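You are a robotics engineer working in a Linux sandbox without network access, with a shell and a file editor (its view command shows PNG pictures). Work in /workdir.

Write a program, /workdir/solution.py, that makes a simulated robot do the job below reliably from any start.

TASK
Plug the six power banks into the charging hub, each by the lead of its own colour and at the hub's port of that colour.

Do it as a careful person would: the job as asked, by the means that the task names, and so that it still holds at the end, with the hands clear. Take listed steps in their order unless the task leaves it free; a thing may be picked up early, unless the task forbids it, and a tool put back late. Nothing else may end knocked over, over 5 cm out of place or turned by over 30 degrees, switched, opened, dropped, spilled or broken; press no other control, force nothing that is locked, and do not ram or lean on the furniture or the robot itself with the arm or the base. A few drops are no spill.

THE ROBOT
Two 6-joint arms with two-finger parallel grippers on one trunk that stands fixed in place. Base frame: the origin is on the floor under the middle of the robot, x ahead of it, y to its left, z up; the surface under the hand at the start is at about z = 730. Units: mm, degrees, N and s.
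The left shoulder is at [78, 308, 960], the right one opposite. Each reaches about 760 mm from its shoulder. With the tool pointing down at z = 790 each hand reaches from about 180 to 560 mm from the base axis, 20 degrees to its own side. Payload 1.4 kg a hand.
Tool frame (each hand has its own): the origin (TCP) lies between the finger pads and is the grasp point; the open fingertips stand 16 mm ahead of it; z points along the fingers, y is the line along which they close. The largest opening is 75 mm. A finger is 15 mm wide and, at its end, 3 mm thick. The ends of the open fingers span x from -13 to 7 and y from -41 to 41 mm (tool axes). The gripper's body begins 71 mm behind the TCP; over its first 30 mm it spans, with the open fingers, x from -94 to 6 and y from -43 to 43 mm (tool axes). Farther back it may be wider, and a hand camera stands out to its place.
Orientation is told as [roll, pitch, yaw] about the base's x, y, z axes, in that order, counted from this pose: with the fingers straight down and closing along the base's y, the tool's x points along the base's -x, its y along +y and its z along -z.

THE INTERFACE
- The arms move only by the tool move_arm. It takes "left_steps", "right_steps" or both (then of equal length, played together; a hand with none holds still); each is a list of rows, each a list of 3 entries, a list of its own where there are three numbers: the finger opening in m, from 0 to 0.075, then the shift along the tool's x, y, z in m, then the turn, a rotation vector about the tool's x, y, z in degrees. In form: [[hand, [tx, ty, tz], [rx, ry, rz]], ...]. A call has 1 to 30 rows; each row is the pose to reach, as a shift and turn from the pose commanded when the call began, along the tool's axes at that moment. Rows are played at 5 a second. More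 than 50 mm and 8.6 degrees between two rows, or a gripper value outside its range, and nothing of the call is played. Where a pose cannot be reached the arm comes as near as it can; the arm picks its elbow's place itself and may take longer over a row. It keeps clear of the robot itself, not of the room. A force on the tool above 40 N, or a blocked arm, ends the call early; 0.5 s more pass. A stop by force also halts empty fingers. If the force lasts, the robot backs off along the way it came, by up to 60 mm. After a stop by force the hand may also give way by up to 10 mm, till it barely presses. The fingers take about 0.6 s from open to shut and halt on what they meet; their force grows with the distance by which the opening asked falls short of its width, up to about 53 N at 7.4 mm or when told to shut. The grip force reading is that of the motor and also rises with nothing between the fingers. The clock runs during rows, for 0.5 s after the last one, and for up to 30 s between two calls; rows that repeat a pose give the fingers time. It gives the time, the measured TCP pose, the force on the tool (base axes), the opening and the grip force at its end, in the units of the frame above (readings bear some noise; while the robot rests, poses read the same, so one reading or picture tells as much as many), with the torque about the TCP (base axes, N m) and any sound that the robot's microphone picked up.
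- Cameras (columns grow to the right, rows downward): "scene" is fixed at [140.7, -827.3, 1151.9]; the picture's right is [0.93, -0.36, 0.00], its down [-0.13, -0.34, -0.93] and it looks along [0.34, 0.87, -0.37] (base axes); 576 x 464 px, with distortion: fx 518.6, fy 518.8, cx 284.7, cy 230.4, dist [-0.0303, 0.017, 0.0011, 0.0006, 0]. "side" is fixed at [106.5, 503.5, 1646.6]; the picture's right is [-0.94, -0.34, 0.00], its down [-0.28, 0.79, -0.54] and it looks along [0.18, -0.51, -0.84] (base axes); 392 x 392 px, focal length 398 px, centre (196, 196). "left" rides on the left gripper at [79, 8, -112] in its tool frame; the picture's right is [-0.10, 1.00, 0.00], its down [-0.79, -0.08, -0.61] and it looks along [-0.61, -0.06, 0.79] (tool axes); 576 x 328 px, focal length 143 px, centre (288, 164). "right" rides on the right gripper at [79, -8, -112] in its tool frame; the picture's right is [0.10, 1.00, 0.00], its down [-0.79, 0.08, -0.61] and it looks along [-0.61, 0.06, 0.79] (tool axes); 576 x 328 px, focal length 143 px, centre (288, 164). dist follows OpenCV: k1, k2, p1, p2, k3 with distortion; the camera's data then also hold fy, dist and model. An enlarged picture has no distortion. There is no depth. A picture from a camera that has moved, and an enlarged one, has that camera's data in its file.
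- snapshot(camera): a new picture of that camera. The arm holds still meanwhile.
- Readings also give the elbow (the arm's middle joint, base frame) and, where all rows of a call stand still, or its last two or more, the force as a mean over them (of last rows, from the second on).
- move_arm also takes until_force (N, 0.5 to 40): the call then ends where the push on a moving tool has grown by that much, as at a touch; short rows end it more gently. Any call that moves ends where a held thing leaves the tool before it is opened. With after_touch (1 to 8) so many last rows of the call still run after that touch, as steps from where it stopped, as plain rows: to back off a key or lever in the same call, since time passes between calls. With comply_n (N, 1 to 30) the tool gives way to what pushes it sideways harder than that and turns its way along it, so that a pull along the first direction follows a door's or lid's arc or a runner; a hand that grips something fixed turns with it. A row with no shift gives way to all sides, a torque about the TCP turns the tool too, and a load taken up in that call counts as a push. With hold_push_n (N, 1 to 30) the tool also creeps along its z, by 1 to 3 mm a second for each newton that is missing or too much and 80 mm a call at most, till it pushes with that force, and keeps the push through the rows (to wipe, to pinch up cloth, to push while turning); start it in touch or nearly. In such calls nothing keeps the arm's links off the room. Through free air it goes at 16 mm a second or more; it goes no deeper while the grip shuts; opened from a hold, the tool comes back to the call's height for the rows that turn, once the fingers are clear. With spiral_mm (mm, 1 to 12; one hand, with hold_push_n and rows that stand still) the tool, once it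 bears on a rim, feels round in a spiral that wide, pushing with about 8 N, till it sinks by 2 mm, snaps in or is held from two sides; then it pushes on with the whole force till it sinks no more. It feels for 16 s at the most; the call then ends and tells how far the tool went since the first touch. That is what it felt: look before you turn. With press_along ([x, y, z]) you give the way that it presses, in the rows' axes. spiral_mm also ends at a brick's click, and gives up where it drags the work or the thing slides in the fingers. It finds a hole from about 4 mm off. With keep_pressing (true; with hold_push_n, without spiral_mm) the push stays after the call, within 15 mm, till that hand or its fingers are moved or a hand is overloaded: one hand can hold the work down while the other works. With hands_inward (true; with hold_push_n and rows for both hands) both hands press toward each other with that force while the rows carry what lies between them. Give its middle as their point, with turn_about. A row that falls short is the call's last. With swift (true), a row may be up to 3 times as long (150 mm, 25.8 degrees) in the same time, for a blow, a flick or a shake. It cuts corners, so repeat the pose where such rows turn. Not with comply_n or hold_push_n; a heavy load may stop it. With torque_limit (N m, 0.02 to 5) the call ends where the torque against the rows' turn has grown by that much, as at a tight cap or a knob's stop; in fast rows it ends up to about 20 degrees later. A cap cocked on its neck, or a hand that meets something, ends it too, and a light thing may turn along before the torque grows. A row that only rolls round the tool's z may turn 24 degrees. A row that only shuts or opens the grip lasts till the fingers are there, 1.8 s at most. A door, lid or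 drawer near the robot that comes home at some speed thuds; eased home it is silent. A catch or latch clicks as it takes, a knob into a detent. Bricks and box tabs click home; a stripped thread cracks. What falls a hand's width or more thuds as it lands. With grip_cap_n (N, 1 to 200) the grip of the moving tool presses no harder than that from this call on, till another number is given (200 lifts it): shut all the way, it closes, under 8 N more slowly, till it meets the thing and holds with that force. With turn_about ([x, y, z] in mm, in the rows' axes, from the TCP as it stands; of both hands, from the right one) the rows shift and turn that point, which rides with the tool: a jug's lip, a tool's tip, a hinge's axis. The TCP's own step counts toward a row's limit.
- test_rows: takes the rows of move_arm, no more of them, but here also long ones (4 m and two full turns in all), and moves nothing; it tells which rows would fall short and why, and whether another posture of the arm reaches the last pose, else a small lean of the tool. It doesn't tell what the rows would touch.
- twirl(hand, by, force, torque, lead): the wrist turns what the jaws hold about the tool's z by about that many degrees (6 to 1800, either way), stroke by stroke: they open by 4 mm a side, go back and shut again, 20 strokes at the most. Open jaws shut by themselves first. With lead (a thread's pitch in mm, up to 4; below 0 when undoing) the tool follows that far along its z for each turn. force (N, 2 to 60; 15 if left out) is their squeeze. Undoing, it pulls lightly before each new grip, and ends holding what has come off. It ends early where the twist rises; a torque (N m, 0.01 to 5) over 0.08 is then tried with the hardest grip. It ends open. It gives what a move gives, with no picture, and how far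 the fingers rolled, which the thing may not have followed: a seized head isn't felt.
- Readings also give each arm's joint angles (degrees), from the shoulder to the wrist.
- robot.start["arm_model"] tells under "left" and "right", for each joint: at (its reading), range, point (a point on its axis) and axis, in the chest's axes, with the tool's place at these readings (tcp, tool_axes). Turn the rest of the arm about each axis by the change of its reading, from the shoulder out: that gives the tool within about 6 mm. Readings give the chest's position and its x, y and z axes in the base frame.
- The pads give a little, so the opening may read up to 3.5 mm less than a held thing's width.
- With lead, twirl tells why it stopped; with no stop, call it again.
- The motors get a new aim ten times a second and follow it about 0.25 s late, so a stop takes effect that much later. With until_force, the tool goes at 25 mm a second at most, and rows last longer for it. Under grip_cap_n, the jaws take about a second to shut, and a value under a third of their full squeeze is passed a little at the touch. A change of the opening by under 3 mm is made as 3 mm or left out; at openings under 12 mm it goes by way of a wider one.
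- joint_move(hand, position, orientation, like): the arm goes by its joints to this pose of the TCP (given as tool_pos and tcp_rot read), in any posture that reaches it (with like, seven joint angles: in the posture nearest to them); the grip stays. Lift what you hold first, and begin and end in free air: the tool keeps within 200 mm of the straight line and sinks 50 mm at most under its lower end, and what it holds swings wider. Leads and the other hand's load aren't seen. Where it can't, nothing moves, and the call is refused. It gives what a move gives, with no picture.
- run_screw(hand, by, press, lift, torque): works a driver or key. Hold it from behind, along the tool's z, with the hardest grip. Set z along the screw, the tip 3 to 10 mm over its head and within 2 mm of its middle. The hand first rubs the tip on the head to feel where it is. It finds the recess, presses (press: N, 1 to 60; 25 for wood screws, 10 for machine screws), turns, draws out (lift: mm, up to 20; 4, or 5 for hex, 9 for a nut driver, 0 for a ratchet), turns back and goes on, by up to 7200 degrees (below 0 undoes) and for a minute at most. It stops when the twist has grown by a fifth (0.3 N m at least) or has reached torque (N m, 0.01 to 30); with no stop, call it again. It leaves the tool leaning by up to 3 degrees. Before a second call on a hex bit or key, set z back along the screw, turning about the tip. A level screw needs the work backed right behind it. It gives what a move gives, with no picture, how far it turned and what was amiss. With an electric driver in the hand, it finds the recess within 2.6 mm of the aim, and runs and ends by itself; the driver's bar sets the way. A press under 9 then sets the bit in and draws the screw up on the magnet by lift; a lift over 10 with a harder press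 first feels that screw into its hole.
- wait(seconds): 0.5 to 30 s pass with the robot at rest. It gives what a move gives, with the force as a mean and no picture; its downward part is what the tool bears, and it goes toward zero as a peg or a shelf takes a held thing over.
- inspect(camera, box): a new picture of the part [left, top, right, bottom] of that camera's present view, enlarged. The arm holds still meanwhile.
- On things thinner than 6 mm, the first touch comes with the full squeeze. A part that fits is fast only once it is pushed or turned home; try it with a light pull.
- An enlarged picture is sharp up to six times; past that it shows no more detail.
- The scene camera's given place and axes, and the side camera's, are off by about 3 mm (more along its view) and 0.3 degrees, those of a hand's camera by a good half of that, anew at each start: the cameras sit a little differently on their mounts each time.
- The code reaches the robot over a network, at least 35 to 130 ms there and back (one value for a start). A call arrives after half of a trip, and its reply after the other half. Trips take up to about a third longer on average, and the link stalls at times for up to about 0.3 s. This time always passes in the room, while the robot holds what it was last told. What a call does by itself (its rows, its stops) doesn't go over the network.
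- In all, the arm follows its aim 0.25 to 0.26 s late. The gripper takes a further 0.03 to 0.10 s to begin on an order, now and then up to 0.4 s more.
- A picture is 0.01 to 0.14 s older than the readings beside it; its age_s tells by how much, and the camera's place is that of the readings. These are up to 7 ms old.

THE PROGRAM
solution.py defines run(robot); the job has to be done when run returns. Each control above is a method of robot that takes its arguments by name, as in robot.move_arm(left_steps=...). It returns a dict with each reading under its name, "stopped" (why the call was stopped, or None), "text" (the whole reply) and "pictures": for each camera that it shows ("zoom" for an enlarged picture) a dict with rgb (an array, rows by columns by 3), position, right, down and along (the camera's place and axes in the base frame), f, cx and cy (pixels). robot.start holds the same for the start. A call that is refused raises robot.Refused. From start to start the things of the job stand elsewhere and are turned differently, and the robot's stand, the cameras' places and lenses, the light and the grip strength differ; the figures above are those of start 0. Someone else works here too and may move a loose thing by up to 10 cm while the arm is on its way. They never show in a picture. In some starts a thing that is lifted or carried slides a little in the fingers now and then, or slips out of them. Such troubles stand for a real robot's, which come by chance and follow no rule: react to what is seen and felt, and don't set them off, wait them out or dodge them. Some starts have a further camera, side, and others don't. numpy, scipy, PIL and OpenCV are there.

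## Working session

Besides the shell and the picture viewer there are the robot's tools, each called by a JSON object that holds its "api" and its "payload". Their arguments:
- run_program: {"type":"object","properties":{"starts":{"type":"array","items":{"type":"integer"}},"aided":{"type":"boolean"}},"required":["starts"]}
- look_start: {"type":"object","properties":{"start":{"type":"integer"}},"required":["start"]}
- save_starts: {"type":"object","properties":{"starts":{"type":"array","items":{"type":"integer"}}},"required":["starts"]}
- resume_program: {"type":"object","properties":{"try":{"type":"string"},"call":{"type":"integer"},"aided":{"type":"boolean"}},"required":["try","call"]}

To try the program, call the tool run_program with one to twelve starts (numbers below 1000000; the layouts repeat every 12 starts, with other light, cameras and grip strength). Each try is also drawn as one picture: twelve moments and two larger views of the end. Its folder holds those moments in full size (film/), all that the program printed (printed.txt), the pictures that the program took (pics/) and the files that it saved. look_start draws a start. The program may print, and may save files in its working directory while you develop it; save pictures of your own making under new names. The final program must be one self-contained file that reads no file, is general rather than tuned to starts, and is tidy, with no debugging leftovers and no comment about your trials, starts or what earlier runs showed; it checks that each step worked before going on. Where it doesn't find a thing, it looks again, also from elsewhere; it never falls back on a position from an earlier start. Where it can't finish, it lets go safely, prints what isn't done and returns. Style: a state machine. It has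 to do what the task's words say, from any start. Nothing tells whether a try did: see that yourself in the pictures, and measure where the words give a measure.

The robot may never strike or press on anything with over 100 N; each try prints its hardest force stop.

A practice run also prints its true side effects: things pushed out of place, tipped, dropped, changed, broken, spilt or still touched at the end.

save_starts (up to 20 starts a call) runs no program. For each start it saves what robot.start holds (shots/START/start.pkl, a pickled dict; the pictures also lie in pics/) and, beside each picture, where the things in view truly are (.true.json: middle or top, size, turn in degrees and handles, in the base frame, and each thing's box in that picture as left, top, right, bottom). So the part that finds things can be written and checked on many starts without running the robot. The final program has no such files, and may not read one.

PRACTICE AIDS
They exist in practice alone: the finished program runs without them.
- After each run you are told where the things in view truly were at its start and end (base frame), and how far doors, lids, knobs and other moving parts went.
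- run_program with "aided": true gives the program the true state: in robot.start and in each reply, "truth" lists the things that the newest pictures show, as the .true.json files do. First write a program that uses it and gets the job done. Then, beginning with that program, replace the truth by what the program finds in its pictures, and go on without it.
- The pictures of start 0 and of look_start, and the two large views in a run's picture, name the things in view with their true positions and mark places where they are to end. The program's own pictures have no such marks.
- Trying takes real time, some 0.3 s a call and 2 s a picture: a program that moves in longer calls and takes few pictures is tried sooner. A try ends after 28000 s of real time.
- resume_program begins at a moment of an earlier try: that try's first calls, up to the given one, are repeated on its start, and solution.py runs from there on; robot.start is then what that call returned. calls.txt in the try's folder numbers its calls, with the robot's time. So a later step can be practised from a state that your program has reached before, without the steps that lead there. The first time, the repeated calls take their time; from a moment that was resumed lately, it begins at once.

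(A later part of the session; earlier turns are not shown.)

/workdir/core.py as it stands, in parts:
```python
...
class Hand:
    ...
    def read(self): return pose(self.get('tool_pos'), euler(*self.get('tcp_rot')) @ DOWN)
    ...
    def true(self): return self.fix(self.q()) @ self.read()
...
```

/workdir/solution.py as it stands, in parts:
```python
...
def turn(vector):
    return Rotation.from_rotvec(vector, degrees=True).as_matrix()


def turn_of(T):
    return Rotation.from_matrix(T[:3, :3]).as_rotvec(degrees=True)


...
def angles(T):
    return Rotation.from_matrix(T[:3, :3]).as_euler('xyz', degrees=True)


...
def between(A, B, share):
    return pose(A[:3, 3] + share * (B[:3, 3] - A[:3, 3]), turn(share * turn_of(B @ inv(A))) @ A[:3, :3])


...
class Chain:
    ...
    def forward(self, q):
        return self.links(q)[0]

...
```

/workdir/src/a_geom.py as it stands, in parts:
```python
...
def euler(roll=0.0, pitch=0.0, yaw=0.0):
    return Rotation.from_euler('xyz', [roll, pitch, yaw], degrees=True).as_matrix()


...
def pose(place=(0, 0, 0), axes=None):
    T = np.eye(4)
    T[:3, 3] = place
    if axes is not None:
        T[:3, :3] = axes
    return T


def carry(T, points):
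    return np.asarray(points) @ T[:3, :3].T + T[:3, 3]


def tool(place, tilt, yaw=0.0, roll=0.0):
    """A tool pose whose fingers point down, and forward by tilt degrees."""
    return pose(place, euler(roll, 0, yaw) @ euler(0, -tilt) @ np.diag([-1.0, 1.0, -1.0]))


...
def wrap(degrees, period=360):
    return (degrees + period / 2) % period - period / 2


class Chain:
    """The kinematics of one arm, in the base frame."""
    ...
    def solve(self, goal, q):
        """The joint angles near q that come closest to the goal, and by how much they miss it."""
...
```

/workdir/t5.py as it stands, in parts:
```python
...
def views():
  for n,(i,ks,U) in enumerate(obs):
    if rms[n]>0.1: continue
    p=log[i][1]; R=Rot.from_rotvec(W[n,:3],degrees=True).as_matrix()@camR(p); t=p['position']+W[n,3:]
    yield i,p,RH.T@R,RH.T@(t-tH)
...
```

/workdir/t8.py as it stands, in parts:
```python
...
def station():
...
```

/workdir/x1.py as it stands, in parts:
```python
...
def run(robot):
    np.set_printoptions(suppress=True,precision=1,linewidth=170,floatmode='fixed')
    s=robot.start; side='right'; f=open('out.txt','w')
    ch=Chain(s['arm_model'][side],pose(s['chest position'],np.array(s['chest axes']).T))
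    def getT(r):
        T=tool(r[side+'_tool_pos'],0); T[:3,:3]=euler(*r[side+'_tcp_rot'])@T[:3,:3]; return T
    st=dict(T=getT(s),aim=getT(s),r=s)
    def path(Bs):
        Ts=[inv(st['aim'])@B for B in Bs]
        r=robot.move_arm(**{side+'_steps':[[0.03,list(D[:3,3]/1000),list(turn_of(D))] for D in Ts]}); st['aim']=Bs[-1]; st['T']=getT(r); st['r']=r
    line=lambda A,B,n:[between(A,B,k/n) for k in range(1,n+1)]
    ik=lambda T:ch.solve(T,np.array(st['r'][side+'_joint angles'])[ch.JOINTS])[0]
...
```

```bash
cd /workdir && cat $(ls -d runs/* | tail -1)/out.txt
```

```text
x10/3 -150 [0.4 1.1 3.6] [0.34, 0.23, 0.57] [0.0 0.4 0.4] [ 0.0 -0.0  0.4] [-0.4 -0.3 -0.7] [ 0.7 -0.0  0.5] [-0.4  0.3  0.5] [-0.1 -0.1 -0.1] [ 0.2 -0.0  0.3] [-0.3 -0.3 -1.1]
x10/8 -150 [-0.0  1.1  3.0] [0.2, 0.27, 0.23] [0.1 0.2 0.3] [-0.1 -0.0  0.1] [-0.2 -0.3  0.3] [-0.1 -0.3 -0.1] [0.3 0.1 0.1] [ 0.0  0.4 -0.3] [ 0.1 -0.3  0.2] [-0.4  0.3 -0.3]
diag15/4 -150 [-2.4  0.5  1.6] [0.43, 0.4, 0.33] [-0.3 -0.2 -0.3] [ 0.1 -0.1  0.6] [-0.5 -0.0 -0.1] [ 0.4 -0.0  0.0] [0.8 0.7 0.4] [-0.2  0.5 -0.1] [ 0.4 -0.7 -0.3] [-0.4  0.1 -0.4]
joint/4 -150 [0.0 0.8 2.3] [0.41, 0.43, 0.82] [0.4 0.3 0.7] [-0.1  0.2  0.6] [-0.0 -0.3 -0.7] [ 0.1 -0.8 -0.1] [-0.0 -0.2 -0.2] [0.7 0.3 1.3] [-0.8 -0.2 -1.5] [-0.1  0.7 -0.0]
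dither8 -150 [ 0.0 -0.0 -0.8] [0.54, 0.37, 0.45] [-0.5  0.2  0.6] [-0.4 -0.4  0.3] [1.3 0.5 0.4] [-0.1  0.2  0.1] [-0.2 -0.5 -0.2] [0.2 0.3 0.3] [-0.3 -0.5 -0.9] [ 0.2  0.0 -0.3]
dither16 -150 [-0.6 -0.8 -1.5] [0.35, 0.37, 0.43] [-0.1 -0.0 -0.2] [-0.2  0.2 -0.3] [-0.4 -0.3 -0.3] [ 0.1 -0.0 -0.0] [-0.0 -0.5 -0.3] [0.5 0.7 1.0] [-0.4 -0.3 -0.3] [0.6 0.4 0.5]
x10/3 30 [0.4 2.9 5.4] [0.44, 0.51, 0.63] [0.4 0.9 1.0] [-0.2  0.3 -0.1] [0.7 0.5 0.5] [-0.2 -0.1  0.1] [-0.2 -0.1 -0.4] [-0.7 -0.1 -1.0] [ 0.4 -0.6  0.6] [-0.4 -0.7 -0.6]
x10/8 30 [0.2 2.0 4.5] [0.34, 0.42, 0.67] [-0.2  0.4 -0.1] [-0.2  0.1 -0.1] [-0.1 -0.1 -0.3] [0.7 0.4 1.1] [ 0.1 -0.6 -0.0] [0.4 0.6 1.0] [-0.1 -0.3 -0.3] [-0.4 -0.5 -1.1]
diag15/4 30 [0.2 1.9 4.4] [0.6, 0.26, 0.65] [0.4 0.3 0.1] [0.1 0.3 0.8] [-0.1  0.1 -0.1] [ 0.6  0.3 -0.1] [-0.5 -0.3 -0.2] [-0.8 -0.2 -1.3] [ 1.1 -0.2  1.0] [-0.5 -0.3  0.1]
joint/4 30 [0.5 0.9 3.0] [0.65, 0.5, 1.38] [-0.3  0.0  0.5] [-0.2 -0.7 -0.9] [1.1 0.6 1.5] [ 0.5 -0.3  0.5] [ 0.0 -0.6 -1.2] [-0.1  0.2  0.8] [0.3 0.8 1.5] [-1.3 -0.1 -2.7]
dither8 30 [ 0.3 -0.4 -1.4] [0.41, 0.74, 1.11] [0.6 1.6 1.6] [-0.1 -0.3 -0.0] [-0.6  0.0  1.0] [ 0.4 -0.4 -0.3] [ 0.3 -0.1 -0.8] [-0.5 -1.2 -2.4] [0.2 0.0 0.2] [-0.3  0.3  0.6]
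dither16 30 [ 0.7 -0.2 -0.8] [0.69, 0.65, 1.23] [-0.7 -0.6 -0.8] [-0.3  0.0  0.1] [0.5 0.1 1.9] [1.3 1.0 0.7] [ 0.0  0.0 -1.3] [-1.0 -1.3 -2.1] [-0.3  0.2  0.9] [0.5 0.5 0.7]
```

```bash
cd /workdir && ls runs/009_start0/pics runs/007_start0/pics | head -80 | tr '\n' ' '; cat mont.py; cat t9.py | head -30
```

```text
runs/007_start0/pics: 000_left.json 000_left.png 000_right.json 000_right.png 000_scene.json 000_scene.png 000_side.json 000_side.png 002_zoom.json 002_zoom.png 004_zoom.json 004_zoom.png 007_zoom.json 007_zoom.png 009_zoom.json 009_zoom.png 013_zoom.json 013_zoom.png 015_zoom.json 015_zoom.png 017_zoom.json 017_zoom.png 026_zoom.json 026_zoom.png 027_zoom.json 027_zoom.png 030_zoom.json 030_zoom.png 032_zoom.json 032_zoom.png 033_zoom.json 033_zoom.png 036_zoom.json 036_zoom.png 037_zoom.json 037_zoom.png 039_zoom.json 039_zoom.png 043_zoom.json 043_zoom.png 044_zoom.json 044_zoom.png 050_zoom.json 050_zoom.png 053_zoom.json 053_zoom.png 054_zoom.json 054_zoom.png 055_zoom.json 055_zoom.png  runs/009_start0/pics: 057_zoom.json 057_zoom.png 063_zoom.json 063_zoom.png 069_zoom.json 069_zoom.png 073_zoom.json 073_zoom.png 075_zoom.json 075_zoom.png 078_zoom.json 078_zoom.png import sys
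from PIL import Image, ImageDraw
def mont(files,out,cols=2,scale=1.0,rot=True):
    ims=[]
    for f in files:
        im=Image.open(f).convert('RGB')
        if rot and im.size==(576,328): im=im.rotate(180)
        if scale!=1: im=im.resize((int(im.width*scale),int(im.height*scale)),Image.LANCZOS)
        ImageDraw.Draw(im).text((2,2),f.split('/')[-1],fill=(255,255,0))
        ims.append(im)
    w=max(i.width for i in ims);h=max(i.height for i in ims)
    rows=(len(ims)+cols-1)//cols
    W=Image.new('RGB',(w*cols,h*rows))
    for k,i in enumerate(ims): W.paste(i,((k%cols)*w,(k//cols)*h))
    W.save(out)
if __name__=='__main__':
    mont(sys.argv[3:],'v/m.png',int(sys.argv[1]),float(sys.argv[2]))
from t7 import *
import t7
for v in V: v.T=pose([0,0,0.95])@v.T
log=pickle.load(open('runs/007_start0/log.pkl','rb'))
W=[]
for i in (7,10,12,15,16,17,18,19,20):
    L=log[i]; v=View(L['pic']); v.T=pose([0,0,0.95])@L['T']; W.append(v)
log2=pickle.load(open('runs/006_start0/log.pkl','rb'))
for L in log2[-2:]:
    v=View(L['pic']); v.T=pose([0,0,0.95])@L['T']; W.append(v)
bo=[0,3,2,4,1,5]
R=lambda y,w,z,h,r,x=0:rounded_box([x,y-w/2,z-h/2],[x,y+w/2,z+h/2],r)
mk=dict(
 front=lambda d:[dict(solid=R(y,d[0],d[2],d[1],d[3]),colour=c) for y,c in zip(PORT_Y,order)],
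 top=lambda d:[dict(solid=rounded_box([d[2]-d[1]/2,y-d[0]/2,d[3]],[d[2]+d[1]/2,y+d[0]/2,d[3]],d[4]),colour=c) for y,c in zip(PORT_Y,order)],
 rim=lambda d:[dict(solid=R(y,d[0],d[2],d[1],.2,d[3]),colour=None) for y in PORT_Y],
 port=lambda d:[dict(solid=R(y,d[0],d[2],d[1],.2,d[3]),colour=c,sign=-1) for y,c in zip(BANK_Y,bo)],
 bank=lambda d:[dict(solid=rounded_box([d[3],y-d[0]/2,d[1]],[d[4],y+d[0]/2,d[2]],d[5]),colour=c,keep=lambda X:(X[:,2]>34)|(X[:,0]<1.5)) for y,c in zip(BANK_Y,bo)])
D=dict(front=[24.3,13.2,11.8,4.3],top=[24.3,19.2,15,54.85,4.3],rim=[13.8,6.6,33,0],port=[11.3,5.6,33,0],bank=[23,21.5,44.5,0,94,2.5])
def regamma(v,g):
    lin=cv2.GaussianBlur((v.rgb/v.gain/160).astype(np.float32)**g*160/g,(0,0),0.6)
    v.chroma=lin.max(2)-lin.min(2); v.tints={}
if __name__=='__main__':
  for g in (1,1.6,2.2):
    for v in V+W: regamma(v,g)
    print('gamma',g)
    P=sum((mk[k](D[k]) for k in mk),[]); m=[]
    for v in V+W:
        c=v.T[:3,3]; place=lambda x:pose(x[:3])@pose(c,turn(x[3:]))@pose(-c)
        x,E,r=fit([v],P,place,[3,3,3,.7,.7,.7],(3,2,1,.7)); v.T=inv(place(x))@v.T; m.append(np.median(abs(r)))
```

```bash
cd /workdir && python3 mont.py 2 1.2 runs/009_start0/pics/057_zoom.png runs/009_start0/pics/069_zoom.png runs/009_start0/pics/075_zoom.png runs/009_start0/pics/078_zoom.png runs/007_start0/pics/044_zoom.png runs/007_start0/pics/032_zoom.png
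```

```text
(no output)
```

View /workdir/v/m.png

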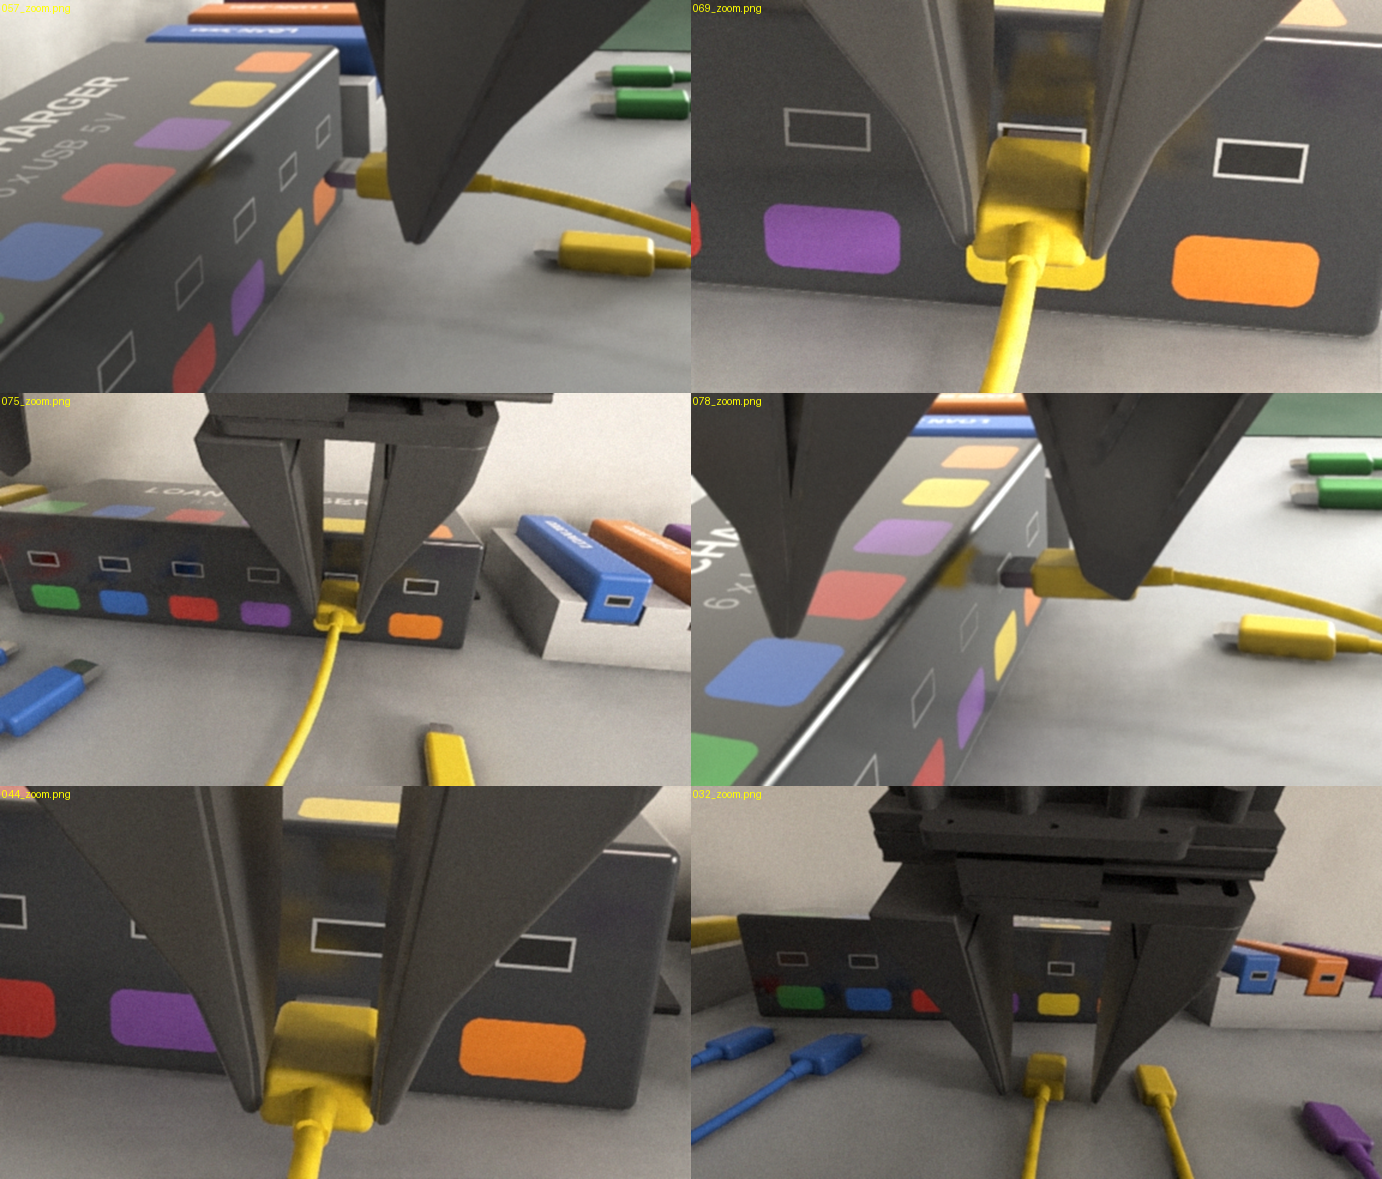

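```bash
cd /workdir && sed -i 's/for g in (1,1.6,2.2)/for g in (1.8,)/' t9.py && time python3 t9.py 2>&1 | tail -22; sed -n 1,50p t7.py
```

```text
gamma 1.8
0.1947743490736174 [0.18 0.25 0.26 0.21 0.49 0.27 0.22 0.56 0.28 0.18 0.18]
R lo [23.84 12.76 11.82  3.87] 2654 0.062
L lo [23.9  12.75 11.79  4.01] 3596 0.066
R hi [24.11 12.67 11.76  3.49] 358 0.04
L hi [24.18 12.72 11.85  3.47] 206 0.026
front [23.89 12.73 11.81  3.9 ] 7830 0.067
top [23.99 18.66 14.98 54.85  3.92] 7480 0.066
rim [13.86  6.54 32.99 -0.09] 3890 0.068
port [10.71  5.07 32.95 -0.  ] 1233 0.121
bank [23.68 21.29 44.54  0.16 94.47  3.03] 6651 0.176
exec(open('core.py').read()); exec(open('fitlib.py').read())
import t5, json
from PIL import Image
np.set_printoptions(suppress=True,linewidth=170,precision=2)
V=[]
for i,p,R,t in t5.views():
    v=View(p); v.T=pose(t+[0,0,3],R); V.append(v)
def fitdims(V,mk,d0,place=lambda d:np.eye(4),it=(2,1.5,1,1,.7,.7)):
    d=np.array(d0,float)
    for reach in it:
        E=[]
        for v in V:
            for k,p in enumerate(mk(d)):
                e=find_edges(v,p,place(d),reach)
                if e and len(e['X']): E.append((k,e))
        def f(d):
            P=mk(d); out=[]
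            for k,e in E:
                uv=e['view'].project(carry(place(d),P[k]['solid']))
                out.append(((uv@e['n'].T).max(0)-(e['at']*e['n']).sum(1))/e['scale'])
            return np.concatenate(out)
        s=least_squares(f,d,loss='cauchy',f_scale=0.15*reach,diff_step=None,x_scale=1.0,max_nfev=15,jac=lambda d:np.stack([(f(d+0.05*u)-f(d))/0.05 for u in np.eye(len(d))],1)); d=s.x
    print(d,len(s.fun),np.median(abs(s.fun)).round(3)); return d
order=[3,4,0,5,2,1]
if __name__=='__main__':
    print('front label w h z r'); fitdims(V,lambda d:[dict(solid=rounded_box([0,y-d[0]/2,d[2]-d[1]/2],[0,y+d[0]/2,d[2]+d[1]/2],d[3]),colour=c) for y,c in zip(PORT_Y,order)],[24.5,13.5,11,3.5])
    print('top label w l x z r'); fitdims(V,lambda d:[dict(solid=rounded_box([d[2]-d[1]/2,y-d[0]/2,d[3]],[d[2]+d[1]/2,y+d[0]/2,d[3]],d[4]),colour=c) for y,c in zip(PORT_Y,order)],[24.5,18,14.6,53.9,3.5])
    print('rim w h z x'); fitdims(V,lambda d:[dict(solid=rounded_box([d[3],y-d[0]/2,d[2]-d[1]/2],[d[3],y+d[0]/2,d[2]+d[1]/2],0.2),colour=None) for y in PORT_Y],[14.2,7,32,0])
    bo=[0,3,2,4,1,5]
    print('bank port w h z x'); fitdims(V,lambda d:[dict(solid=rounded_box([d[3],y-d[0]/2,d[2]-d[1]/2],[d[3],y+d[0]/2,d[2]+d[1]/2],0.2),colour=c,sign=-1) for y,c in zip(BANK_Y,bo)],[11.5,5.5,32,0])
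    print('bank w z0 z1 x0 x1 r'); fitdims(V,lambda d:[dict(solid=rounded_box([d[3],y-d[0]/2,d[1]],[d[4],y+d[0]/2,d[2]],d[5]),colour=c,keep=lambda X:(X[:,2]>33)|(X[:,0]<1.5)) for y,c in zip(BANK_Y,bo)],[22.5,21,44,0,92,2.5],it=(4,3,2,1,1,.7))
    for n,c,xy,yaw,dims in (('large',4,[-60,52.5],-15,[28,16,9]),('small',4,[-47.6,94.8],-15,[24,12,8]),('large',2,[-79.8,-39.8],-10,[28,16,9]),('small',0,[-61,141.2],-1,[24,12,8])):
        print(n,'L W H r x y z yaw'); fitdims(V,lambda d:[dict(solid=rounded_box(-d[:3]/2,d[:3]/2,d[3]),colour=c)],dims+[1.5]+xy+[dims[2]/2,yaw],lambda d:pose(d[4:7],euler(yaw=d[7])),it=(3,2,1,1,.7))
real	0m19.870s
user	0m16.944s
sys	0m0.985s
```

```bash
cd /workdir && cat > src/b_vision.py <<'EOF'


# ---------------------------------------------------------------- pictures

COLOURS = ('red', 'orange', 'yellow', 'green', 'blue', 'purple')
HUES = np.array([2.0, 23.0, 46.0, 124.0, 221.0, 275.0])
HUE_SPANS = np.array([11.0, 11.0, 12.0, 35.0, 25.0, 25.0])
GAMMA = 1.8


def colour_cast(rgb):
    """The gain of each channel, judged by the grey parts of a picture."""
    image = rgb.astype(np.float32)
    high, low = image.max(2), image.min(2)
    grey = image[(high > 60) & (high < 235) & (high - low < 0.3 * high)]
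    return np.median(grey / grey.mean(1, keepdims=True), 0)


class View:
    """A picture with its colours sorted. T is the camera's pose in the station's frame."""

    def __init__(self, picture, cast):
        self.rgb = picture['rgb']
        self.f, self.centre = picture['f'], np.array([picture['cx'], picture['cy']])
        axes = np.stack([picture['right'], picture['down'], picture['along']], 1)
        self.read = self.T = pose(picture['position'], Rotation.from_matrix(axes).as_matrix())
        balanced = (self.rgb / cast).astype(np.float32)
        smooth = cv2.GaussianBlur(balanced, (0, 0), 0.6)
        self.hue, saturation, value = cv2.split(cv2.cvtColor(smooth / 255, cv2.COLOR_RGB2HSV))
        off = abs(wrap(self.hue[..., None] - HUES.astype(np.float32)))
        vivid = (saturation > 0.3) & (saturation * value > 0.09) & (off.min(2) < 25)
        self.kind = np.where(vivid, off.argmin(2), -1).astype(np.int8)
        light = cv2.GaussianBlur((balanced / 160) ** GAMMA * (160 / GAMMA), (0, 0), 0.6)
        self.chroma = light.max(2) - light.min(2)
        self.tints = {None: smooth.min(2)}

    def tint(self, colour):
        """How strongly each pixel shows that colour; for None, how white it is."""
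        if colour not in self.tints:
            share = np.clip((HUE_SPANS[colour] - abs(wrap(self.hue - HUES[colour]))) / 6 + 0.5, 0, 1)
            self.tints[colour] = (self.chroma * share).astype(np.float32)
        return self.tints[colour]

    def project(self, points, T=None):
        seen = carry(inv(self.T if T is None else T), points)
        return seen[..., :2] / np.maximum(seen[..., 2:], 1.0) * self.f + self.centre

    def on_level(self, pixels, z):
        """Where the rays of these pixels meet the level z."""
        flat = (np.asarray(pixels, float) - self.centre) / self.f
        rays = flat @ self.T[:3, :2].T + self.T[:3, 2]
        return self.T[:3, 3] + rays * (z - self.T[2, 3]) / np.minimum(rays[..., 2:], -1e-3)

    def patches(self):
        """The colour and the middle of each whole, four-cornered patch."""
        found = []
        for colour in range(len(COLOURS)):
            count, index, stats, _ = cv2.connectedComponentsWithStats((self.kind == colour).astype(np.uint8))
            for i, (x, y, w, h, area) in enumerate(stats[1:count], 1):
                if area < 25 or min(x, y) < 3 or x + w > index.shape[1] - 3 or y + h > index.shape[0] - 3:
                    continue
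                m = cv2.moments((index[y:y + h, x:x + w] == i).astype(np.uint8))
                fill = area ** 2 / (12 * np.sqrt(max(m['mu20'] * m['mu02'] - m['mu11'] ** 2, 1e-6)))
                if 0.97 < fill < 1.08:
                    found.append((colour, np.array([x + m['m10'] / area, y + m['m01'] / area])))
        return found


def rounded_box(low, high, radius):
    """Points whose hull is a box, or a flat plate, with rounded edges."""
    low, high = np.array(low, float), np.array(high, float)
    radii = np.minimum(radius, (high - low) / 2)
    arc = np.radians(np.linspace(0, 90, 5))
    ball = np.array([[np.cos(u) * np.cos(v), np.sin(u) * np.cos(v), np.sin(v)] for u in arc for v in arc])
    if radius and not radii.all():
        ball = np.zeros((5, 3))
        ball[:, radii > 0] = np.stack([np.cos(arc), np.sin(arc)], 1)
    signs = np.array(np.meshgrid(*[[-1, 1]] * 3)).reshape(3, -1, 1).transpose(1, 2, 0)
    points = (low + high) / 2 + signs * ((high - low) / 2 - radii + ball * radii)
    return np.unique(points.reshape(-1, 3).round(3), axis=0)


class Part:
    """A convex solid of one colour, a hole in that colour, or (with no colour) a thin bright rim."""

    def __init__(self, solid, colour, hole=False, shown=None):
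        self.solid, self.colour, self.sign, self.shown = solid, colour, -1 if hole else 1, shown

    def outline(self, view, T, spacing=1.5):
        """Points on the silhouette: in the part's frame, in the picture, their normals, pixels per mm."""
        seen = carry(inv(view.T) @ T, self.solid)
        if seen[:, 2].min() < 25:
            return None
        pixels = seen[:, :2] / seen[:, 2:] * view.f + view.centre
        size = np.array(view.kind.shape[::-1])
        if (pixels.max(0) < 0).any() or (pixels.min(0) > size).any():
            return None
        ring = cv2.convexHull(pixels.astype(np.float32), returnPoints=False)[:, 0]
        ring = np.r_[ring, ring[0]]
        run = np.r_[0, np.cumsum(norm(np.diff(pixels[ring], axis=0), axis=1))]
        step = max(spacing * view.f / seen[:, 2].mean(), 2.0)
        marks = np.arange(step / 2, run[-1], step)
        i = np.searchsorted(run, marks) - 1
        a, b, t = ring[i], ring[i + 1], (marks - run[i]) / (run[i + 1] - run[i])
        t = t / seen[b, 2] / (t / seen[b, 2] + (1 - t) / seen[a, 2])
        points = self.solid[a] + t[:, None] * (self.solid[b] - self.solid[a])
        side = pixels[b] - pixels[a]
        normals = side[:, ::-1] * [1, -1] / norm(side, axis=1, keepdims=True)
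        scale = view.f / (seen[a, 2] + t * (seen[b, 2] - seen[a, 2]))
        pixels = view.project(carry(T, points))
        keep = (pixels > 5).all(1) & (pixels < size - 6).all(1)
        if self.shown:
            keep &= self.shown(points)
        return (points[keep], pixels[keep], normals[keep], scale[keep]) if keep.any() else None


class Edges:
    """The outline of a part as it is found in a view, within reach mm of where it is expected."""

    def __init__(self, view, part, outline, reach):
        points, pixels, normals, scale = outline
        span = int(max(2, np.ceil(reach * scale.mean())))
        flank = int(np.clip(round(0.5 * scale.mean()), 2, 3))
        steps = np.arange(-span - flank - 1, span + flank + 2)
        across = pixels[:, None] + steps[:, None] * normals[:, None] * part.sign
        along = normals[:, None, ::-1] * [-1, 1]
        profile = sum(cv2.remap(view.tint(part.colour), (across + k * along).astype(np.float32), None,
                                cv2.INTER_LINEAR, borderMode=cv2.BORDER_REPLICATE) for k in (-1, 0, 1)) / 3
        mid = np.arange(flank + 1, len(steps) - flank - 1)
        if part.colour is None:
            far = max(2, round(1.1 * scale.mean()))
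            ground = np.maximum(*[profile[:, np.clip(mid + k, 0, len(steps) - 1)] for k in (-far, far)])
            peak = cv2.GaussianBlur(profile, (0, 1), max(0.6, 0.25 * scale.mean()))
            good = peak[:, mid] - ground > 5 + 0.08 * ground
        else:
            peak = -np.gradient(profile, axis=1)
            inner, outer = profile[:, mid - flank], profile[:, mid + flank]
            good = (inner - outer > 4) & (outer < 0.5 * inner)
        good &= (peak[:, mid] >= peak[:, mid - 1]) & (peak[:, mid] > peak[:, mid + 1])
        best = mid[np.where(good, abs(steps[mid]), np.inf).argmin(1)]
        a, b, c = (peak[np.arange(len(best)), best + k] for k in (-1, 0, 1))
        shift = (steps[best] + np.clip(0.5 * (a - c) / np.minimum(a - 2 * b + c, -1e-3), -0.6, 0.6)) * part.sign
        found = good.any(1)
        self.view, self.part, self.sought = view, part, len(found)
        self.points, self.normals, self.scale = points[found], normals[found], scale[found]
        self.pixels = (pixels + shift[:, None] * normals)[found]

    def misfit(self, T):
        return ((self.view.project(carry(T, self.points)) - self.pixels) * self.normals).sum(1)


class Fit:
    """Finds the numbers x, each within about its spread of zero, that lay the parts onto the views.

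    place(x, view) gives the pose of the parts for that view.
    """

    def __init__(self, views, parts, place, spread, reaches):
        spread = np.asarray(spread, float)
        self.x, self.matched, self.share, self.edges = np.zeros(len(spread)), 0, 0.0, []
        for reach in reaches:
            self.edges = [Edges(view, part, outline, reach) for view in views for part in parts
                          if (outline := part.outline(view, place(self.x, view)))]
            if not sum(len(edges.points) for edges in self.edges):
                self.matched, self.share = 0, 0.0
                return

            def misfit(x):
                poses = {view: place(x, view) for view in views}
                return np.concatenate([edges.misfit(poses[edges.view]) for edges in self.edges])

            scale = np.concatenate([edges.scale for edges in self.edges])
            start = misfit(self.x)
            J = np.stack([(misfit(self.x + 0.02 * d) - start) / 0.02 for d in np.diag(spread)], 1)
            step = np.zeros(len(spread))
            for softness in (0.6, 0.4, 0.25, 0.25):
                weight = 1.5 / (1 + ((start + J @ step) / np.maximum(softness * reach * scale, 0.4)) ** 2) ** 2
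                step = -np.linalg.solve((J.T * weight) @ J + np.eye(len(spread)),
                                        (J.T * weight) @ start + self.x / spread)
            self.x = self.x + step * spread
            self.matched = int((abs(start + J @ step) < np.maximum(0.3 * scale, 0.7)).sum())
            self.share = self.matched / sum(edges.sought for edges in self.edges)
EOF
cat > src/c_things.py <<'EOF'


# ---------------------------------------------------------------- the things
# The station's frame has its origin on the table under the middle of the hub's front, x into the hub, z up.

PORT_HEIGHT = 33.0
HUB_PORTS = (2.5 - np.arange(6)) * 36.0
BANK_PORTS = np.array([265.0, 220.0, 175.0, -175.0, -220.0, -265.0])
LABELS = np.array([[0, y, 11.8] for y in HUB_PORTS] + [[15.0, y, 54.85] for y in HUB_PORTS])
FURNITURE = [rounded_box([-1, -114, 0], [110, 114, 56], 0)] + [
    rounded_box([-4, y - 71, 0], [110, y + 71, 46], 0) for y in (220, -220)]


class Shape:
    """A kind of plug. Its frame lies in the middle of its body, with x toward the metal tip."""

    def __init__(self, name, size, radius, shell, seated):
        self.name, self.half, self.radius, self.seated = name, np.array(size) / 2, radius, seated
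        self.tip = np.array([size[0] / 2 + shell, 0, 0])
        self.body = rounded_box(-self.half, self.half, radius)
        self.bounds = rounded_box(-self.half - [10, 0, 0], self.half + [shell, 0, 0], 0)


LARGE = Shape('large', (25.7, 15.9, 8.9), 2.2, 12.0, 11.0)
SMALL = Shape('small', (23.8, 12.0, 7.9), 2.2, 8.0, 7.0)


def hub_parts(colours):
    parts = []
    for y, colour in zip(HUB_PORTS, colours):
        parts.append(Part(rounded_box([0, y - 12, 5.45], [0, y + 12, 18.2], 3.8), colour))
        parts.append(Part(rounded_box([5.65, y - 12, 54.85], [24.3, y + 12, 54.85], 3.9), colour))
        parts.append(Part(rounded_box([0, y - 6.93, PORT_HEIGHT - 3.27], [0, y + 6.93, PORT_HEIGHT + 3.27], 0), None))
    return parts


def bank_parts(y, colour):
    return [Part(rounded_box([0, y - 5.35, PORT_HEIGHT - 2.55], [0, y + 5.35, PORT_HEIGHT + 2.55], 0), colour, hole=True),
            Part(rounded_box([0, y - 11.85, 21.3], [94.5, y + 11.85, 44.6], 3.0), colour,
                 shown=lambda points: (points[:, 2] > 34) | (points[:, 0] < 1.5))]


def match_labels(view):
    """Lays the hub's two rows of labels onto the patches of a view.

    Gives a score, the camera's pose that goes with it, and for each label that is seen its colour and pixel.
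    """
    patches = view.patches()
    best = (0, None, {})
    if len(patches) < 6:
        return best
    colours, pixels = (np.array(column) for column in zip(*patches))
    spots = view.on_level(pixels, LABELS[0, 2])
    for a, b in np.ndindex(len(spots), len(spots)):
        line = spots[a] - spots[b]
        if line[1] <= 1.5 * abs(line[0]) or colours[a] == colours[b]:
            continue
        facing = euler(yaw=np.degrees(np.arctan2(line[0], line[1])))
        for apart in range(2, 6):
            stretch = (HUB_PORTS[0] - HUB_PORTS[apart]) / norm(line)
            for first in range(6 - apart if 0.8 < stretch < 1.25 else 0):
                T = pose(LABELS[first] + facing @ (view.T[:3, 3] - spots[a]) * stretch, facing @ view.T[:3, :3])
                off = norm(view.project(LABELS, T)[:, None] - pixels, axis=2) * norm(LABELS[first] - T[:3, 3]) / view.f
                nearest, hit = off.argmin(1), off.min(1) < 8
                same = (colours[nearest[:6]] == colours[nearest[6:]])[hit[:6] & hit[6:]]
                score = hit.sum() + same.sum() - 3 * (~same).sum() - off.min(1)[hit].mean() / 8
                if score > best[0]:
                    best = (score, T, {k: patches[nearest[k]] for k in np.flatnonzero(hit)})
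    return best
EOF
cat > dev.py <<'EOF'
import pickle,glob,time,json,sys
from PIL import Image
for f in sorted(glob.glob('/workdir/src/[a-y]_*.py')): exec(compile(open(f).read(),f,'exec'))
np.set_printoptions(suppress=True,linewidth=170,precision=2)
def draw(view, T, parts, edges=(), scale=2, flip=True):
    im = cv2.resize(view.rgb, None, fx=scale, fy=scale, interpolation=cv2.INTER_CUBIC)
    P = lambda u: tuple(int(round(v)) for v in (u + 0.5) * scale - 0.5)
    for p in parts:
        got = p.outline(view, T, 0.5)
        if got:
            for u in got[1]: cv2.circle(im, P(u), 0, (255, 255, 255), -1)
    for e in edges:
        if e.view is view:
            for u, r in zip(e.pixels, e.misfit(T)): cv2.circle(im, P(u), 2 if scale>1.5 else 1, (0, 255, 255) if abs(r) < 0.8 else (255, 0, 255), -1)
    return im[::-1, ::-1] if flip else im
def sheet(ims,cols,name='/workdir/v/m.png'):
    h=max(i.shape[0] for i in ims); w=max(i.shape[1] for i in ims); rows=(len(ims)+cols-1)//cols
    W=np.zeros((rows*h,cols*w,3),np.uint8)
    for k,i in enumerate(ims): W[k//cols*h:k//cols*h+i.shape[0],k%cols*w:k%cols*w+i.shape[1]]=i
    Image.fromarray(W).save(name)
def lastrun(n=1): return sorted(glob.glob('/workdir/runs/*'))[-n]
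EOF
cat > r1.py <<'EOF'
from dev import *
S=pickle.load(open('shots/0/start.pkl','rb'))
ch=Chain(S['arm_model']['right'],pose(S['chest position'],np.array(S['chest axes']).T))
q0=np.array(S['right_joint angles'])[ch.JOINTS]
for tilt in (0,15,25,30,40):
  for x in (505,):
    print('tilt',tilt)
    for y in (-400,-300,-100,0,40,80,120,160,200):
        q,m=ch.solve(tool([x,y,768],tilt),q0); print('  ',y,q.round(0),round(m,1))
EOF
python3 r1.py
```

```text
tilt 0
   -400 [-12.  64.  56.  60.  90. -12.] 0.0
   -300 [-0. 61. 62. 57. 90. -0.] 0.0
   -100 [22. 76. 31. 73. 90. 22.] 0.0
   0 [32. 81. 22. 76. 90. 32.] 36.1
   40 [35. 81. 22. 75. 90. 35.] 54.9
   80 [38. 81. 22. 74. 90. 38.] 75.5
   120 [41. 81. 22. 73. 90. 41.] 97.6
   160 [43. 81. 22. 72. 90. 44.] 121.3
   200 [45. 81. 22. 71. 90. 46.] 146.6
tilt 15
   -400 [-13.  48.  85.  32.  87. -12.] 0.0
   -300 [-0. 46. 89. 30. 90. -0.] 0.0
   -100 [24. 55. 71. 40. 96. 23.] 0.0
   0 [34. 71. 40. 56. 98. 33.] 0.0
   40 [37. 78. 26. 63. 99. 36.] 10.1
   80 [ 41.  80.  22.  64. 100.  39.] 32.9
   120 [ 43.  81.  22.  64. 100.  42.] 56.4
   160 [ 46.  81.  22.  63. 101.  45.] 81.8
   200 [ 48.  81.  22.  63. 101.  47.] 109.3
tilt 25
   -400 [-14.  42.  99.  15.  84. -12.] 0.0
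   -300 [ -0.  39. 103.  12.  90.  -0.] 0.0
   -100 [ 26.  48.  87.  22. 101.  24.] 0.0
   0 [ 36.  60.  64.  36. 104.  33.] 0.0
   40 [ 39.  68.  48.  44. 106.  37.] 0.0
   80 [ 42.  87.  10.  64. 107.  40.] 3.1
   120 [ 45.  78.  29.  54. 107.  42.] 27.9
   160 [ 48.  80.  25.  55. 108.  45.] 55.1
   200 [ 50.  81.  23.  56. 109.  47.] 83.1
tilt 30
   -400 [-14.  39. 106.   6.  83. -12.] 0.0
   -300 [ -0.  37. 110.   3.  90.  -0.] 0.0
   -100 [ 27.  45.  94.  14. 103.  23.] 0.0
   0 [ 37.  56.  72.  27. 107.  33.] 0.0
   40 [ 40.  63.  59.  34. 109.  36.] 0.0
   80 [ 44.  73.  38.  46. 110.  39.] 0.0
   120 [ 46.  81.  22.  54. 111.  42.] 17.5
   160 [ 49.  78.  30.  49. 112.  44.] 40.4
   200 [ 51.  80.  26.  51. 113.  46.] 70.0
tilt 40
   -400 [-15.  36. 117. -12.  80. -12.] 0.0
   -300 [ -0.  34. 121. -16.  90.  -0.] 0.0
   -100 [ 28.  42. 106.  -4. 108.  22.] 0.0
   0 [ 39.  51.  86.  10. 114.  32.] 0.0
   40 [ 42.  57.  74.  17. 116.  35.] 0.0
   80 [ 46.  64.  60.  26. 117.  38.] 0.0
   120 [ 48.  75.  37.  38. 119.  41.] 0.0
   160 [ 51.  93.   2.  56. 120.  43.] 19.6
   200 [ 53.  93.   2.  56. 121.  45.] 47.7
```

```bash
cd /workdir && cat > src/d_arm.py <<'EOF'


# ---------------------------------------------------------------- the arms

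STIFFNESS = np.radians([80, 80, 80, 10, 10, 10])  # N m for each degree that a joint lags its aim
OPEN = 75.0


class Arm:
    """One arm. Its poses are true ones in the station's frame: the readings, corrected by the joints' offsets."""

    def __init__(self, robot, side):
        start = robot.start
        self.robot, self.side, self.sign = robot, side, 1 if side == 'left' else -1
        self.chain = Chain(start['arm_model'][side], pose(start['chest position'], np.transpose(start['chest axes'])))
        self.station = pose([0, 0, start[side + '_tool_pos'][2] - 238])
        self.offsets = self.usual_offsets = np.zeros(6)
        self.opening = OPEN
        self.take(start)
        self.aim = self.read
        picture = start['pictures'][side]
        self.cast = colour_cast(picture['rgb'])
        self.lens = View(picture, self.cast)
        self.mount = inv(self.read) @ self.lens.read

    def take(self, reply):
        self.read = pose(reply[self.side + '_tool_pos'], euler(*reply[self.side + '_tcp_rot'])) @ tool((0, 0, 0), 0)
        self.q = self.chain.solve(self.read, np.array(reply[self.side + '_joint angles'])[Chain.JOINTS])[0]
        self.gap = reply[self.side + '_finger_gap']
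        force = reply.get(self.side + '_mean force', reply[self.side + '_ft_force'])
        self.force = np.array(force) @ self.station[:3, :3]
        self.stopped = reply['stopped']

    def correction(self, q, offsets=None):
        """Turns a pose that is read at the joint angles q into the true one."""
        offsets = self.offsets if offsets is None else offsets
        return inv(self.station) @ self.chain.forward(q + offsets) @ inv(self.chain.forward(q))

    def where(self):
        return self.correction(self.q) @ self.read

    def joints(self, T):
        return self.chain.solve(self.station @ T, self.q + self.offsets)[0] - self.offsets

    def reserve(self, T):
        """By how many degrees the joints stay clear of their limits and of a straight elbow; below 0 out of reach."""
        goal = self.station @ T
        swing = self.sign * np.degrees(np.arctan2(*(self.chain.points[0] - goal[:3, 3])[1::-1] * [1, -1]))
        q, miss = self.chain.solve(goal, np.array([swing, 40, 90, 30, 90, 0.0]))
        return -miss if miss > 0.5 else min(abs(q[:, None] - self.chain.limits).min() - 8, q[2] - 35)

    def play(self, aims, **options):
        """Commands these poses (as they would be read), one to a row."""
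        for first in range(0, len(aims), 30):
            steps = [inv(self.aim) @ aim for aim in aims[first:first + 30]]
            rows = [[self.opening / 1000, (step[:3, 3] / 1000).tolist(), turn_of(step).tolist()] for step in steps]
            self.take(self.robot.move_arm(**{self.side + '_steps': rows}, **options))
            self.aim = self.read if self.stopped else self.aim @ steps[-1]
            if self.stopped:
                return False
        return True

    def line(self, start, goal, pace):
        count = int(np.ceil(max(norm(goal[:3, 3] - start[:3, 3]) / pace, norm(turn_of(goal @ inv(start))) / 7, 0.1)))
        return [between(start, goal, k / count) for k in range(1, count + 1)]

    def move(self, *goals, pace=35.0, lead=0.0, rest=1, **options):
        """Goes through the goals in straight lines, pace mm to a row. The joints aim past them by lead."""
        aims = [self.aim]
        for goal in goals:
            aims += self.line(aims[-1], self.chain.forward(self.joints(goal) + lead), pace)
        return self.play(aims[1:] + aims[-1:] * rest, **options)

    def grip(self, opening, rows=4):
        self.opening = opening
        self.play([self.aim] * rows)

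    def look(self, target, zoom):
        size = np.array(self.lens.kind.shape[::-1])
        box = np.round(size / zoom)
        corner = np.clip(np.round(self.lens.project(target, self.where() @ self.mount) - box / 2), 0, size - box)
        reply = self.robot.inspect(camera=self.side, box=np.r_[corner, corner + box].astype(int).tolist())
        view = View(reply['pictures']['zoom'], self.cast)
        view.q, view.T = self.q, self.correction(self.q) @ view.read
        return view
EOF
cat > src/e_survey.py <<'EOF'


class Trouble(Exception):
    """A step that did not work."""


class Station:
    """Finds the hub and the banks, and by them the offsets of the arms' joints."""

    def __init__(self, arms):
        self.arms = arms
        self.sightings = []
        self.hub_colours = self.bank_colours = None
        self.parts = []

    def sight(self, arm, view):
        """Finds the hub in a view, and keeps the place of its labels there for the calibration."""
        score, T, labels = match_labels(view)
        colours = self.hub_colours or [labels.get(k, labels.get(k + 6, [None]))[0] for k in range(6)]
        missing = set(range(6)) - set(colours)
        if score < 6 or len(missing) > 1 or len(missing) != colours.count(None):
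            return False
        colours = [missing.pop() if colour is None else int(colour) for colour in colours]
        marks, pixels = LABELS[list(labels)], np.array([pixel for _, pixel in labels.values()])

        def swung(x):
            return pose(x[:3] + T[:3, 3], turn(x[3:]) @ T[:3, :3])

        T = view.T = swung(least_squares(lambda x: np.r_[(view.project(marks, swung(x)) - pixels).ravel(), x / 10],
                                         np.zeros(6), loss='soft_l1').x)
        fit = Fit([view], hub_parts(colours), lambda x, _: T @ inv(swung(x)), [4, 4, 4, 1, 1, 1], (3, 2, 1, 0.7))
        if fit.matched < 250:
            return False
        view.T = swung(fit.x)
        if self.hub_colours is None:
            self.hub_colours, self.parts = colours, hub_parts(colours)
            rough = view.read @ inv(view.T)
            for each in self.arms:
                each.station = pose([*rough[:2, 3], each.station[2, 3]], euler(yaw=angles(rough)[2]))
        self.sightings.append((arm, view, marks, view.project(marks)))
        self.calibrate()
        return True

    def calibrate(self):
        level = self.arms[0].robot.start['right_tool_pos'][2] - 238

        def misfit(x):
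            for arm, offsets in zip(self.arms, x[4:].reshape(2, 6)):
                arm.station = pose(x[:3], euler(yaw=x[3]))
                arm.offsets = arm.usual_offsets = offsets
            seen = [(view.project(marks, arm.correction(view.q) @ view.read) - pixels).ravel() * 200 / view.f
                    for arm, view, marks, pixels in self.sightings]
            return np.concatenate(seen + [x[4:] / 2, [(x[2] - level) / 5]])

        left, right = self.arms
        guess = np.r_[left.station[:3, 3], angles(left.station)[2], left.usual_offsets, right.usual_offsets]
        misfit(least_squares(misfit, guess, loss='soft_l1').x)
EOF
cat > z_log.py <<'EOF'

import pickle
LOG=[]; TAG=['']
np.set_printoptions(suppress=True,precision=2,linewidth=170)
_f=open('out.txt','w')
def dbg(*a): print(*a,file=_f,flush=True)
_look=Arm.look
def look(self,target,zoom):
    v=_look(self,target,zoom)
    LOG.append(dict(side=self.side,rgb=v.rgb,f=v.f,c=v.centre,read=v.read,q=v.q,T=v.T,cast=self.cast,tag=TAG[0],offsets=self.offsets.copy(),station=self.station.copy(),hand=self.read,gap=self.gap)); v.n=len(LOG)-1
    return v
Arm.look=look
def save(**kw): pickle.dump(dict(log=LOG,**kw),open('log.pkl','wb'))
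EOF
cat >> dev.py <<'EOF'
def view_of(L):
    R=L['read']
    v=View(dict(rgb=L['rgb'],f=L['f'],cx=L['c'][0],cy=L['c'][1],right=R[:3,0],down=R[:3,1],along=R[:3,2],position=R[:3,3]),L['cast']); v.q=L['q']; v.T=L['T']; return v
class Fake:
    def __init__(s,n): s.start=pickle.load(open(f'/workdir/shots/{n%12}/start.pkl','rb'))
EOF
cat > x1.py <<'EOF'
def run(robot):
    arms=[Arm(robot,s) for s in ('left','right')]; st=Station(arms)
    for arm in arms[::-1]:
        sg=arm.sign; TAG[0]='hub'
        if st.hub_colours is None:
            for y in (-20,-140,80):
                arm.move(tool([400,y,170],30))
                ok=st.sight(arm,arm.look([540,y,20],1.6)); dbg('first',y,ok)
                if ok: break
        for p,tilt,yaw in (([-70,sg*60,120],35,0),([-90,sg*200,130],25,-sg*20),([-90,sg*20,90],40,sg*15),([-130,sg*100,170],5,-sg*5)):
            T=tool(p,tilt,yaw)
            while arm.reserve(T)<0: T=pose([-10,sg*10,0])@T
            arm.move(T); ok=st.sight(arm,arm.look([0,0,25],2)); dbg(arm.side,T[:3,3],ok,arm.station[:3,3],angles(arm.station)[2].round(2),arm.offsets,arm.where()[:3,3]-T[:3,3])
        TAG[0]='bank'
        arm.move(tool([-110,sg*220,100],30)); arm.look([10,sg*220,30],3); arm.look([10,sg*120,30],1.7)
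        TAG[0]='table'
        for y in (90,310):
            T=inv(arm.station)@tool([400,sg*y,920],-5)
            arm.move(T); arm.look(carry(inv(arm.station),[390,sg*y,730]),2)
        arm.move(inv(arm.station)@tool([330,sg*400,930],10))
    save(colours=st.hub_colours,station=arms[0].station,offsets=[a.offsets for a in arms],start={k:v for k,v in robot.start.items()})
EOF
cat src/[a-y]_*.py z_log.py x1.py > solution.py; python3 -c "
from dev import *
a=Arm(Fake(0),'right'); print(a.station[:3,3],a.reserve(tool([505,0,38],30)),a.reserve(tool([505,100,38],30)),a.reserve(tool([400,-300,38],30,90)))
a=Arm(Fake(0),'left'); print(a.reserve(tool([505,0,38],30)),a.reserve(tool([505,-100,38],30)))
for n in range(12): s=Fake(n).start; print(s['right_tool_pos'],s['left_tool_pos'],s['chest position'],list(s['pictures']))
"
```

```text
[  0.    0.  730.6] 37.095808247964214 -2.1369571399870027 11.29120305385436
37.07759791066671 -2.180251372598636
[349.6, -183.6, 968.6] [286.9, 425.9, 967.9] [0.0, 0.1, 960.0] ['scene', 'right', 'left', 'side']
[315.4, -106.6, 969.2] [354.5, 267.0, 967.9] [0.0, -0.0, 960.1] ['scene', 'right', 'left', 'side']
[300.2, -145.5, 968.8] [311.4, 116.3, 968.9] [0.1, -0.0, 960.1] ['scene', 'right', 'left', 'side']
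[273.5, -452.1, 966.2] [288.2, 166.8, 1026.9] [-0.1, 0.1, 960.2] ['scene', 'right', 'left', 'side']
[302.5, -139.8, 969.0] [344.1, 194.7, 968.6] [0.1, 0.1, 960.1] ['scene', 'right', 'left', 'side']
[287.9, -426.0, 965.6] [310.9, 244.8, 968.3] [0.1, -0.1, 959.9] ['scene', 'right', 'left', 'side']
[269.6, -46.9, 968.6] [326.9, 221.1, 968.3] [-0.1, -0.0, 960.0] ['scene', 'right', 'left', 'side']
[284.8, -425.9, 966.5] [315.8, 238.1, 991.9] [0.1, 0.2, 959.9] ['scene', 'right', 'left', 'side']
[309.3, -124.9, 969.4] [291.6, 162.5, 994.4] [-0.1, 0.0, 960.0] ['scene', 'right', 'left', 'side']
[284.8, -431.2, 965.7] [344.6, 192.1, 968.6] [-0.1, -0.1, 960.0] ['scene', 'right', 'left', 'side']
[282.9, -431.5, 966.9] [343.4, 193.6, 968.1] [0.1, -0.0, 960.1] ['scene', 'right', 'left', 'side']
[312.0, -116.9, 992.8] [311.4, 123.2, 968.7] [0.1, -0.2, 959.9] ['scene', 'right', 'left', 'side']
```

```bash
cd /workdir && python3 - <<'EOF'
import re,json,glob
s=open('src/d_arm.py').read()
s=s.replace("pose([0, 0, start[side + '_tool_pos'][2] - 238])","pose([0, 0, TABLE_LEVEL])").replace("OPEN = 75.0\n","OPEN = 75.0\nTABLE_LEVEL = 730.0\n")
open('src/d_arm.py','w').write(s)
s=open('src/e_survey.py').read()
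s=s.replace("        level = self.arms[0].robot.start['right_tool_pos'][2] - 238\n\n","").replace("(x[2] - level) / 5","(x[2] - TABLE_LEVEL) / 3")
open('src/e_survey.py','w').write(s)
s=open('x1.py').read()
s=s.replace("    for arm in arms[::-1]:\n","    arms[0].move(tool([330,400,200],10))\n    for arm in arms[::-1]:\n")
open('x1.py','w').write(s)
for n in range(12):
    t=json.load(open(glob.glob(f'shots/{n}/pics/*scene.true.json')[0]))
    t=t if isinstance(t,list) else t[list(t)[0]]
    print(n,sorted({x['middle'][2] for x in t if 'plug' in x['name']}),end='; ')
EOF
cat src/[a-y]_*.py z_log.py x1.py > solution.py; echo 'cat src/[a-y]_*.py z_log.py $1 > solution.py' > mk.sh
```

```text
Traceback (most recent call last):
  File "<stdin>", line 14, in <module>
TypeError: 'float' object is not iterable
```

{"api": "run_program", "payload": {"starts": [0]}}

```text
start 0: the program ran to its end; ended at 43 s after 35 calls; force stops 0; side effects: none; picture: runs/013_start0/film.png
truly, at the start (base frame, mm): orange lead middle [355.0, 100.0, 732.0]; orange large plug middle [474.0, 134.0, 734.0], turned -64.0 degrees; orange small plug middle [455.0, 173.0, 734.0], turned -64.0 degrees; red lead middle [349.0, 65.0, 732.0]; red large plug middle [472.0, 85.0, 734.0], turned -91.0 degrees; red small plug middle [471.0, 41.0, 734.0], turned -91.0 degrees; blue lead middle [361.0, 6.0, 732.0]; blue large plug middle [473.0, -48.0, 734.0], turned -105.0 degrees; blue small plug middle [484.0, -5.0, 734.0], turned -105.0 degrees; yellow lead middle [329.0, -140.0, 732.0]; yellow large plug middle [453.0, -140.0, 734.0], turned -100.0 degrees; yellow small plug middle [445.0, -183.0, 734.0], turned -100.0 degrees; purple lead middle [292.0, -216.0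, 732.0]; purple large plug middle [400.0, -277.0, 734.0], turned -109.0 degrees; purple small plug middle [414.0, -236.0, 734.0], turned -109.0 degrees; green lead middle [317.0, -361.0, 732.0]
truly, at the end (base frame, mm): orange lead middle [355.0, 100.0, 732.0]; orange large plug middle [474.0, 134.0, 734.0], turned -64.0 degrees; orange small plug middle [455.0, 173.0, 734.0], turned -64.0 degrees; red lead middle [349.0, 65.0, 732.0]; red large plug middle [472.0, 85.0, 734.0], turned -91.0 degrees; red small plug middle [471.0, 41.0, 734.0], turned -91.0 degrees; blue lead middle [361.0, 6.0, 732.0]; blue large plug middle [473.0, -48.0, 734.0], turned -105.0 degrees; blue small plug middle [484.0, -5.0, 734.0], turned -105.0 degrees; yellow lead middle [329.0, -140.0, 732.0]; yellow large plug middle [453.0, -140.0, 734.0], turned -100.0 degrees; yellow small plug middle [445.0, -183.0, 734.0], turned -100.0 degrees; purple lead middle [292.0, -216.0, 732.0]; purple large plug middle [400.0, -277.0, 734.0], turned -109.0 degrees; purple small plug middle [414.0, -236.0, 734.0], turned -109.0 degrees; green lead middle [317.0, -361.0, 732.0]
```

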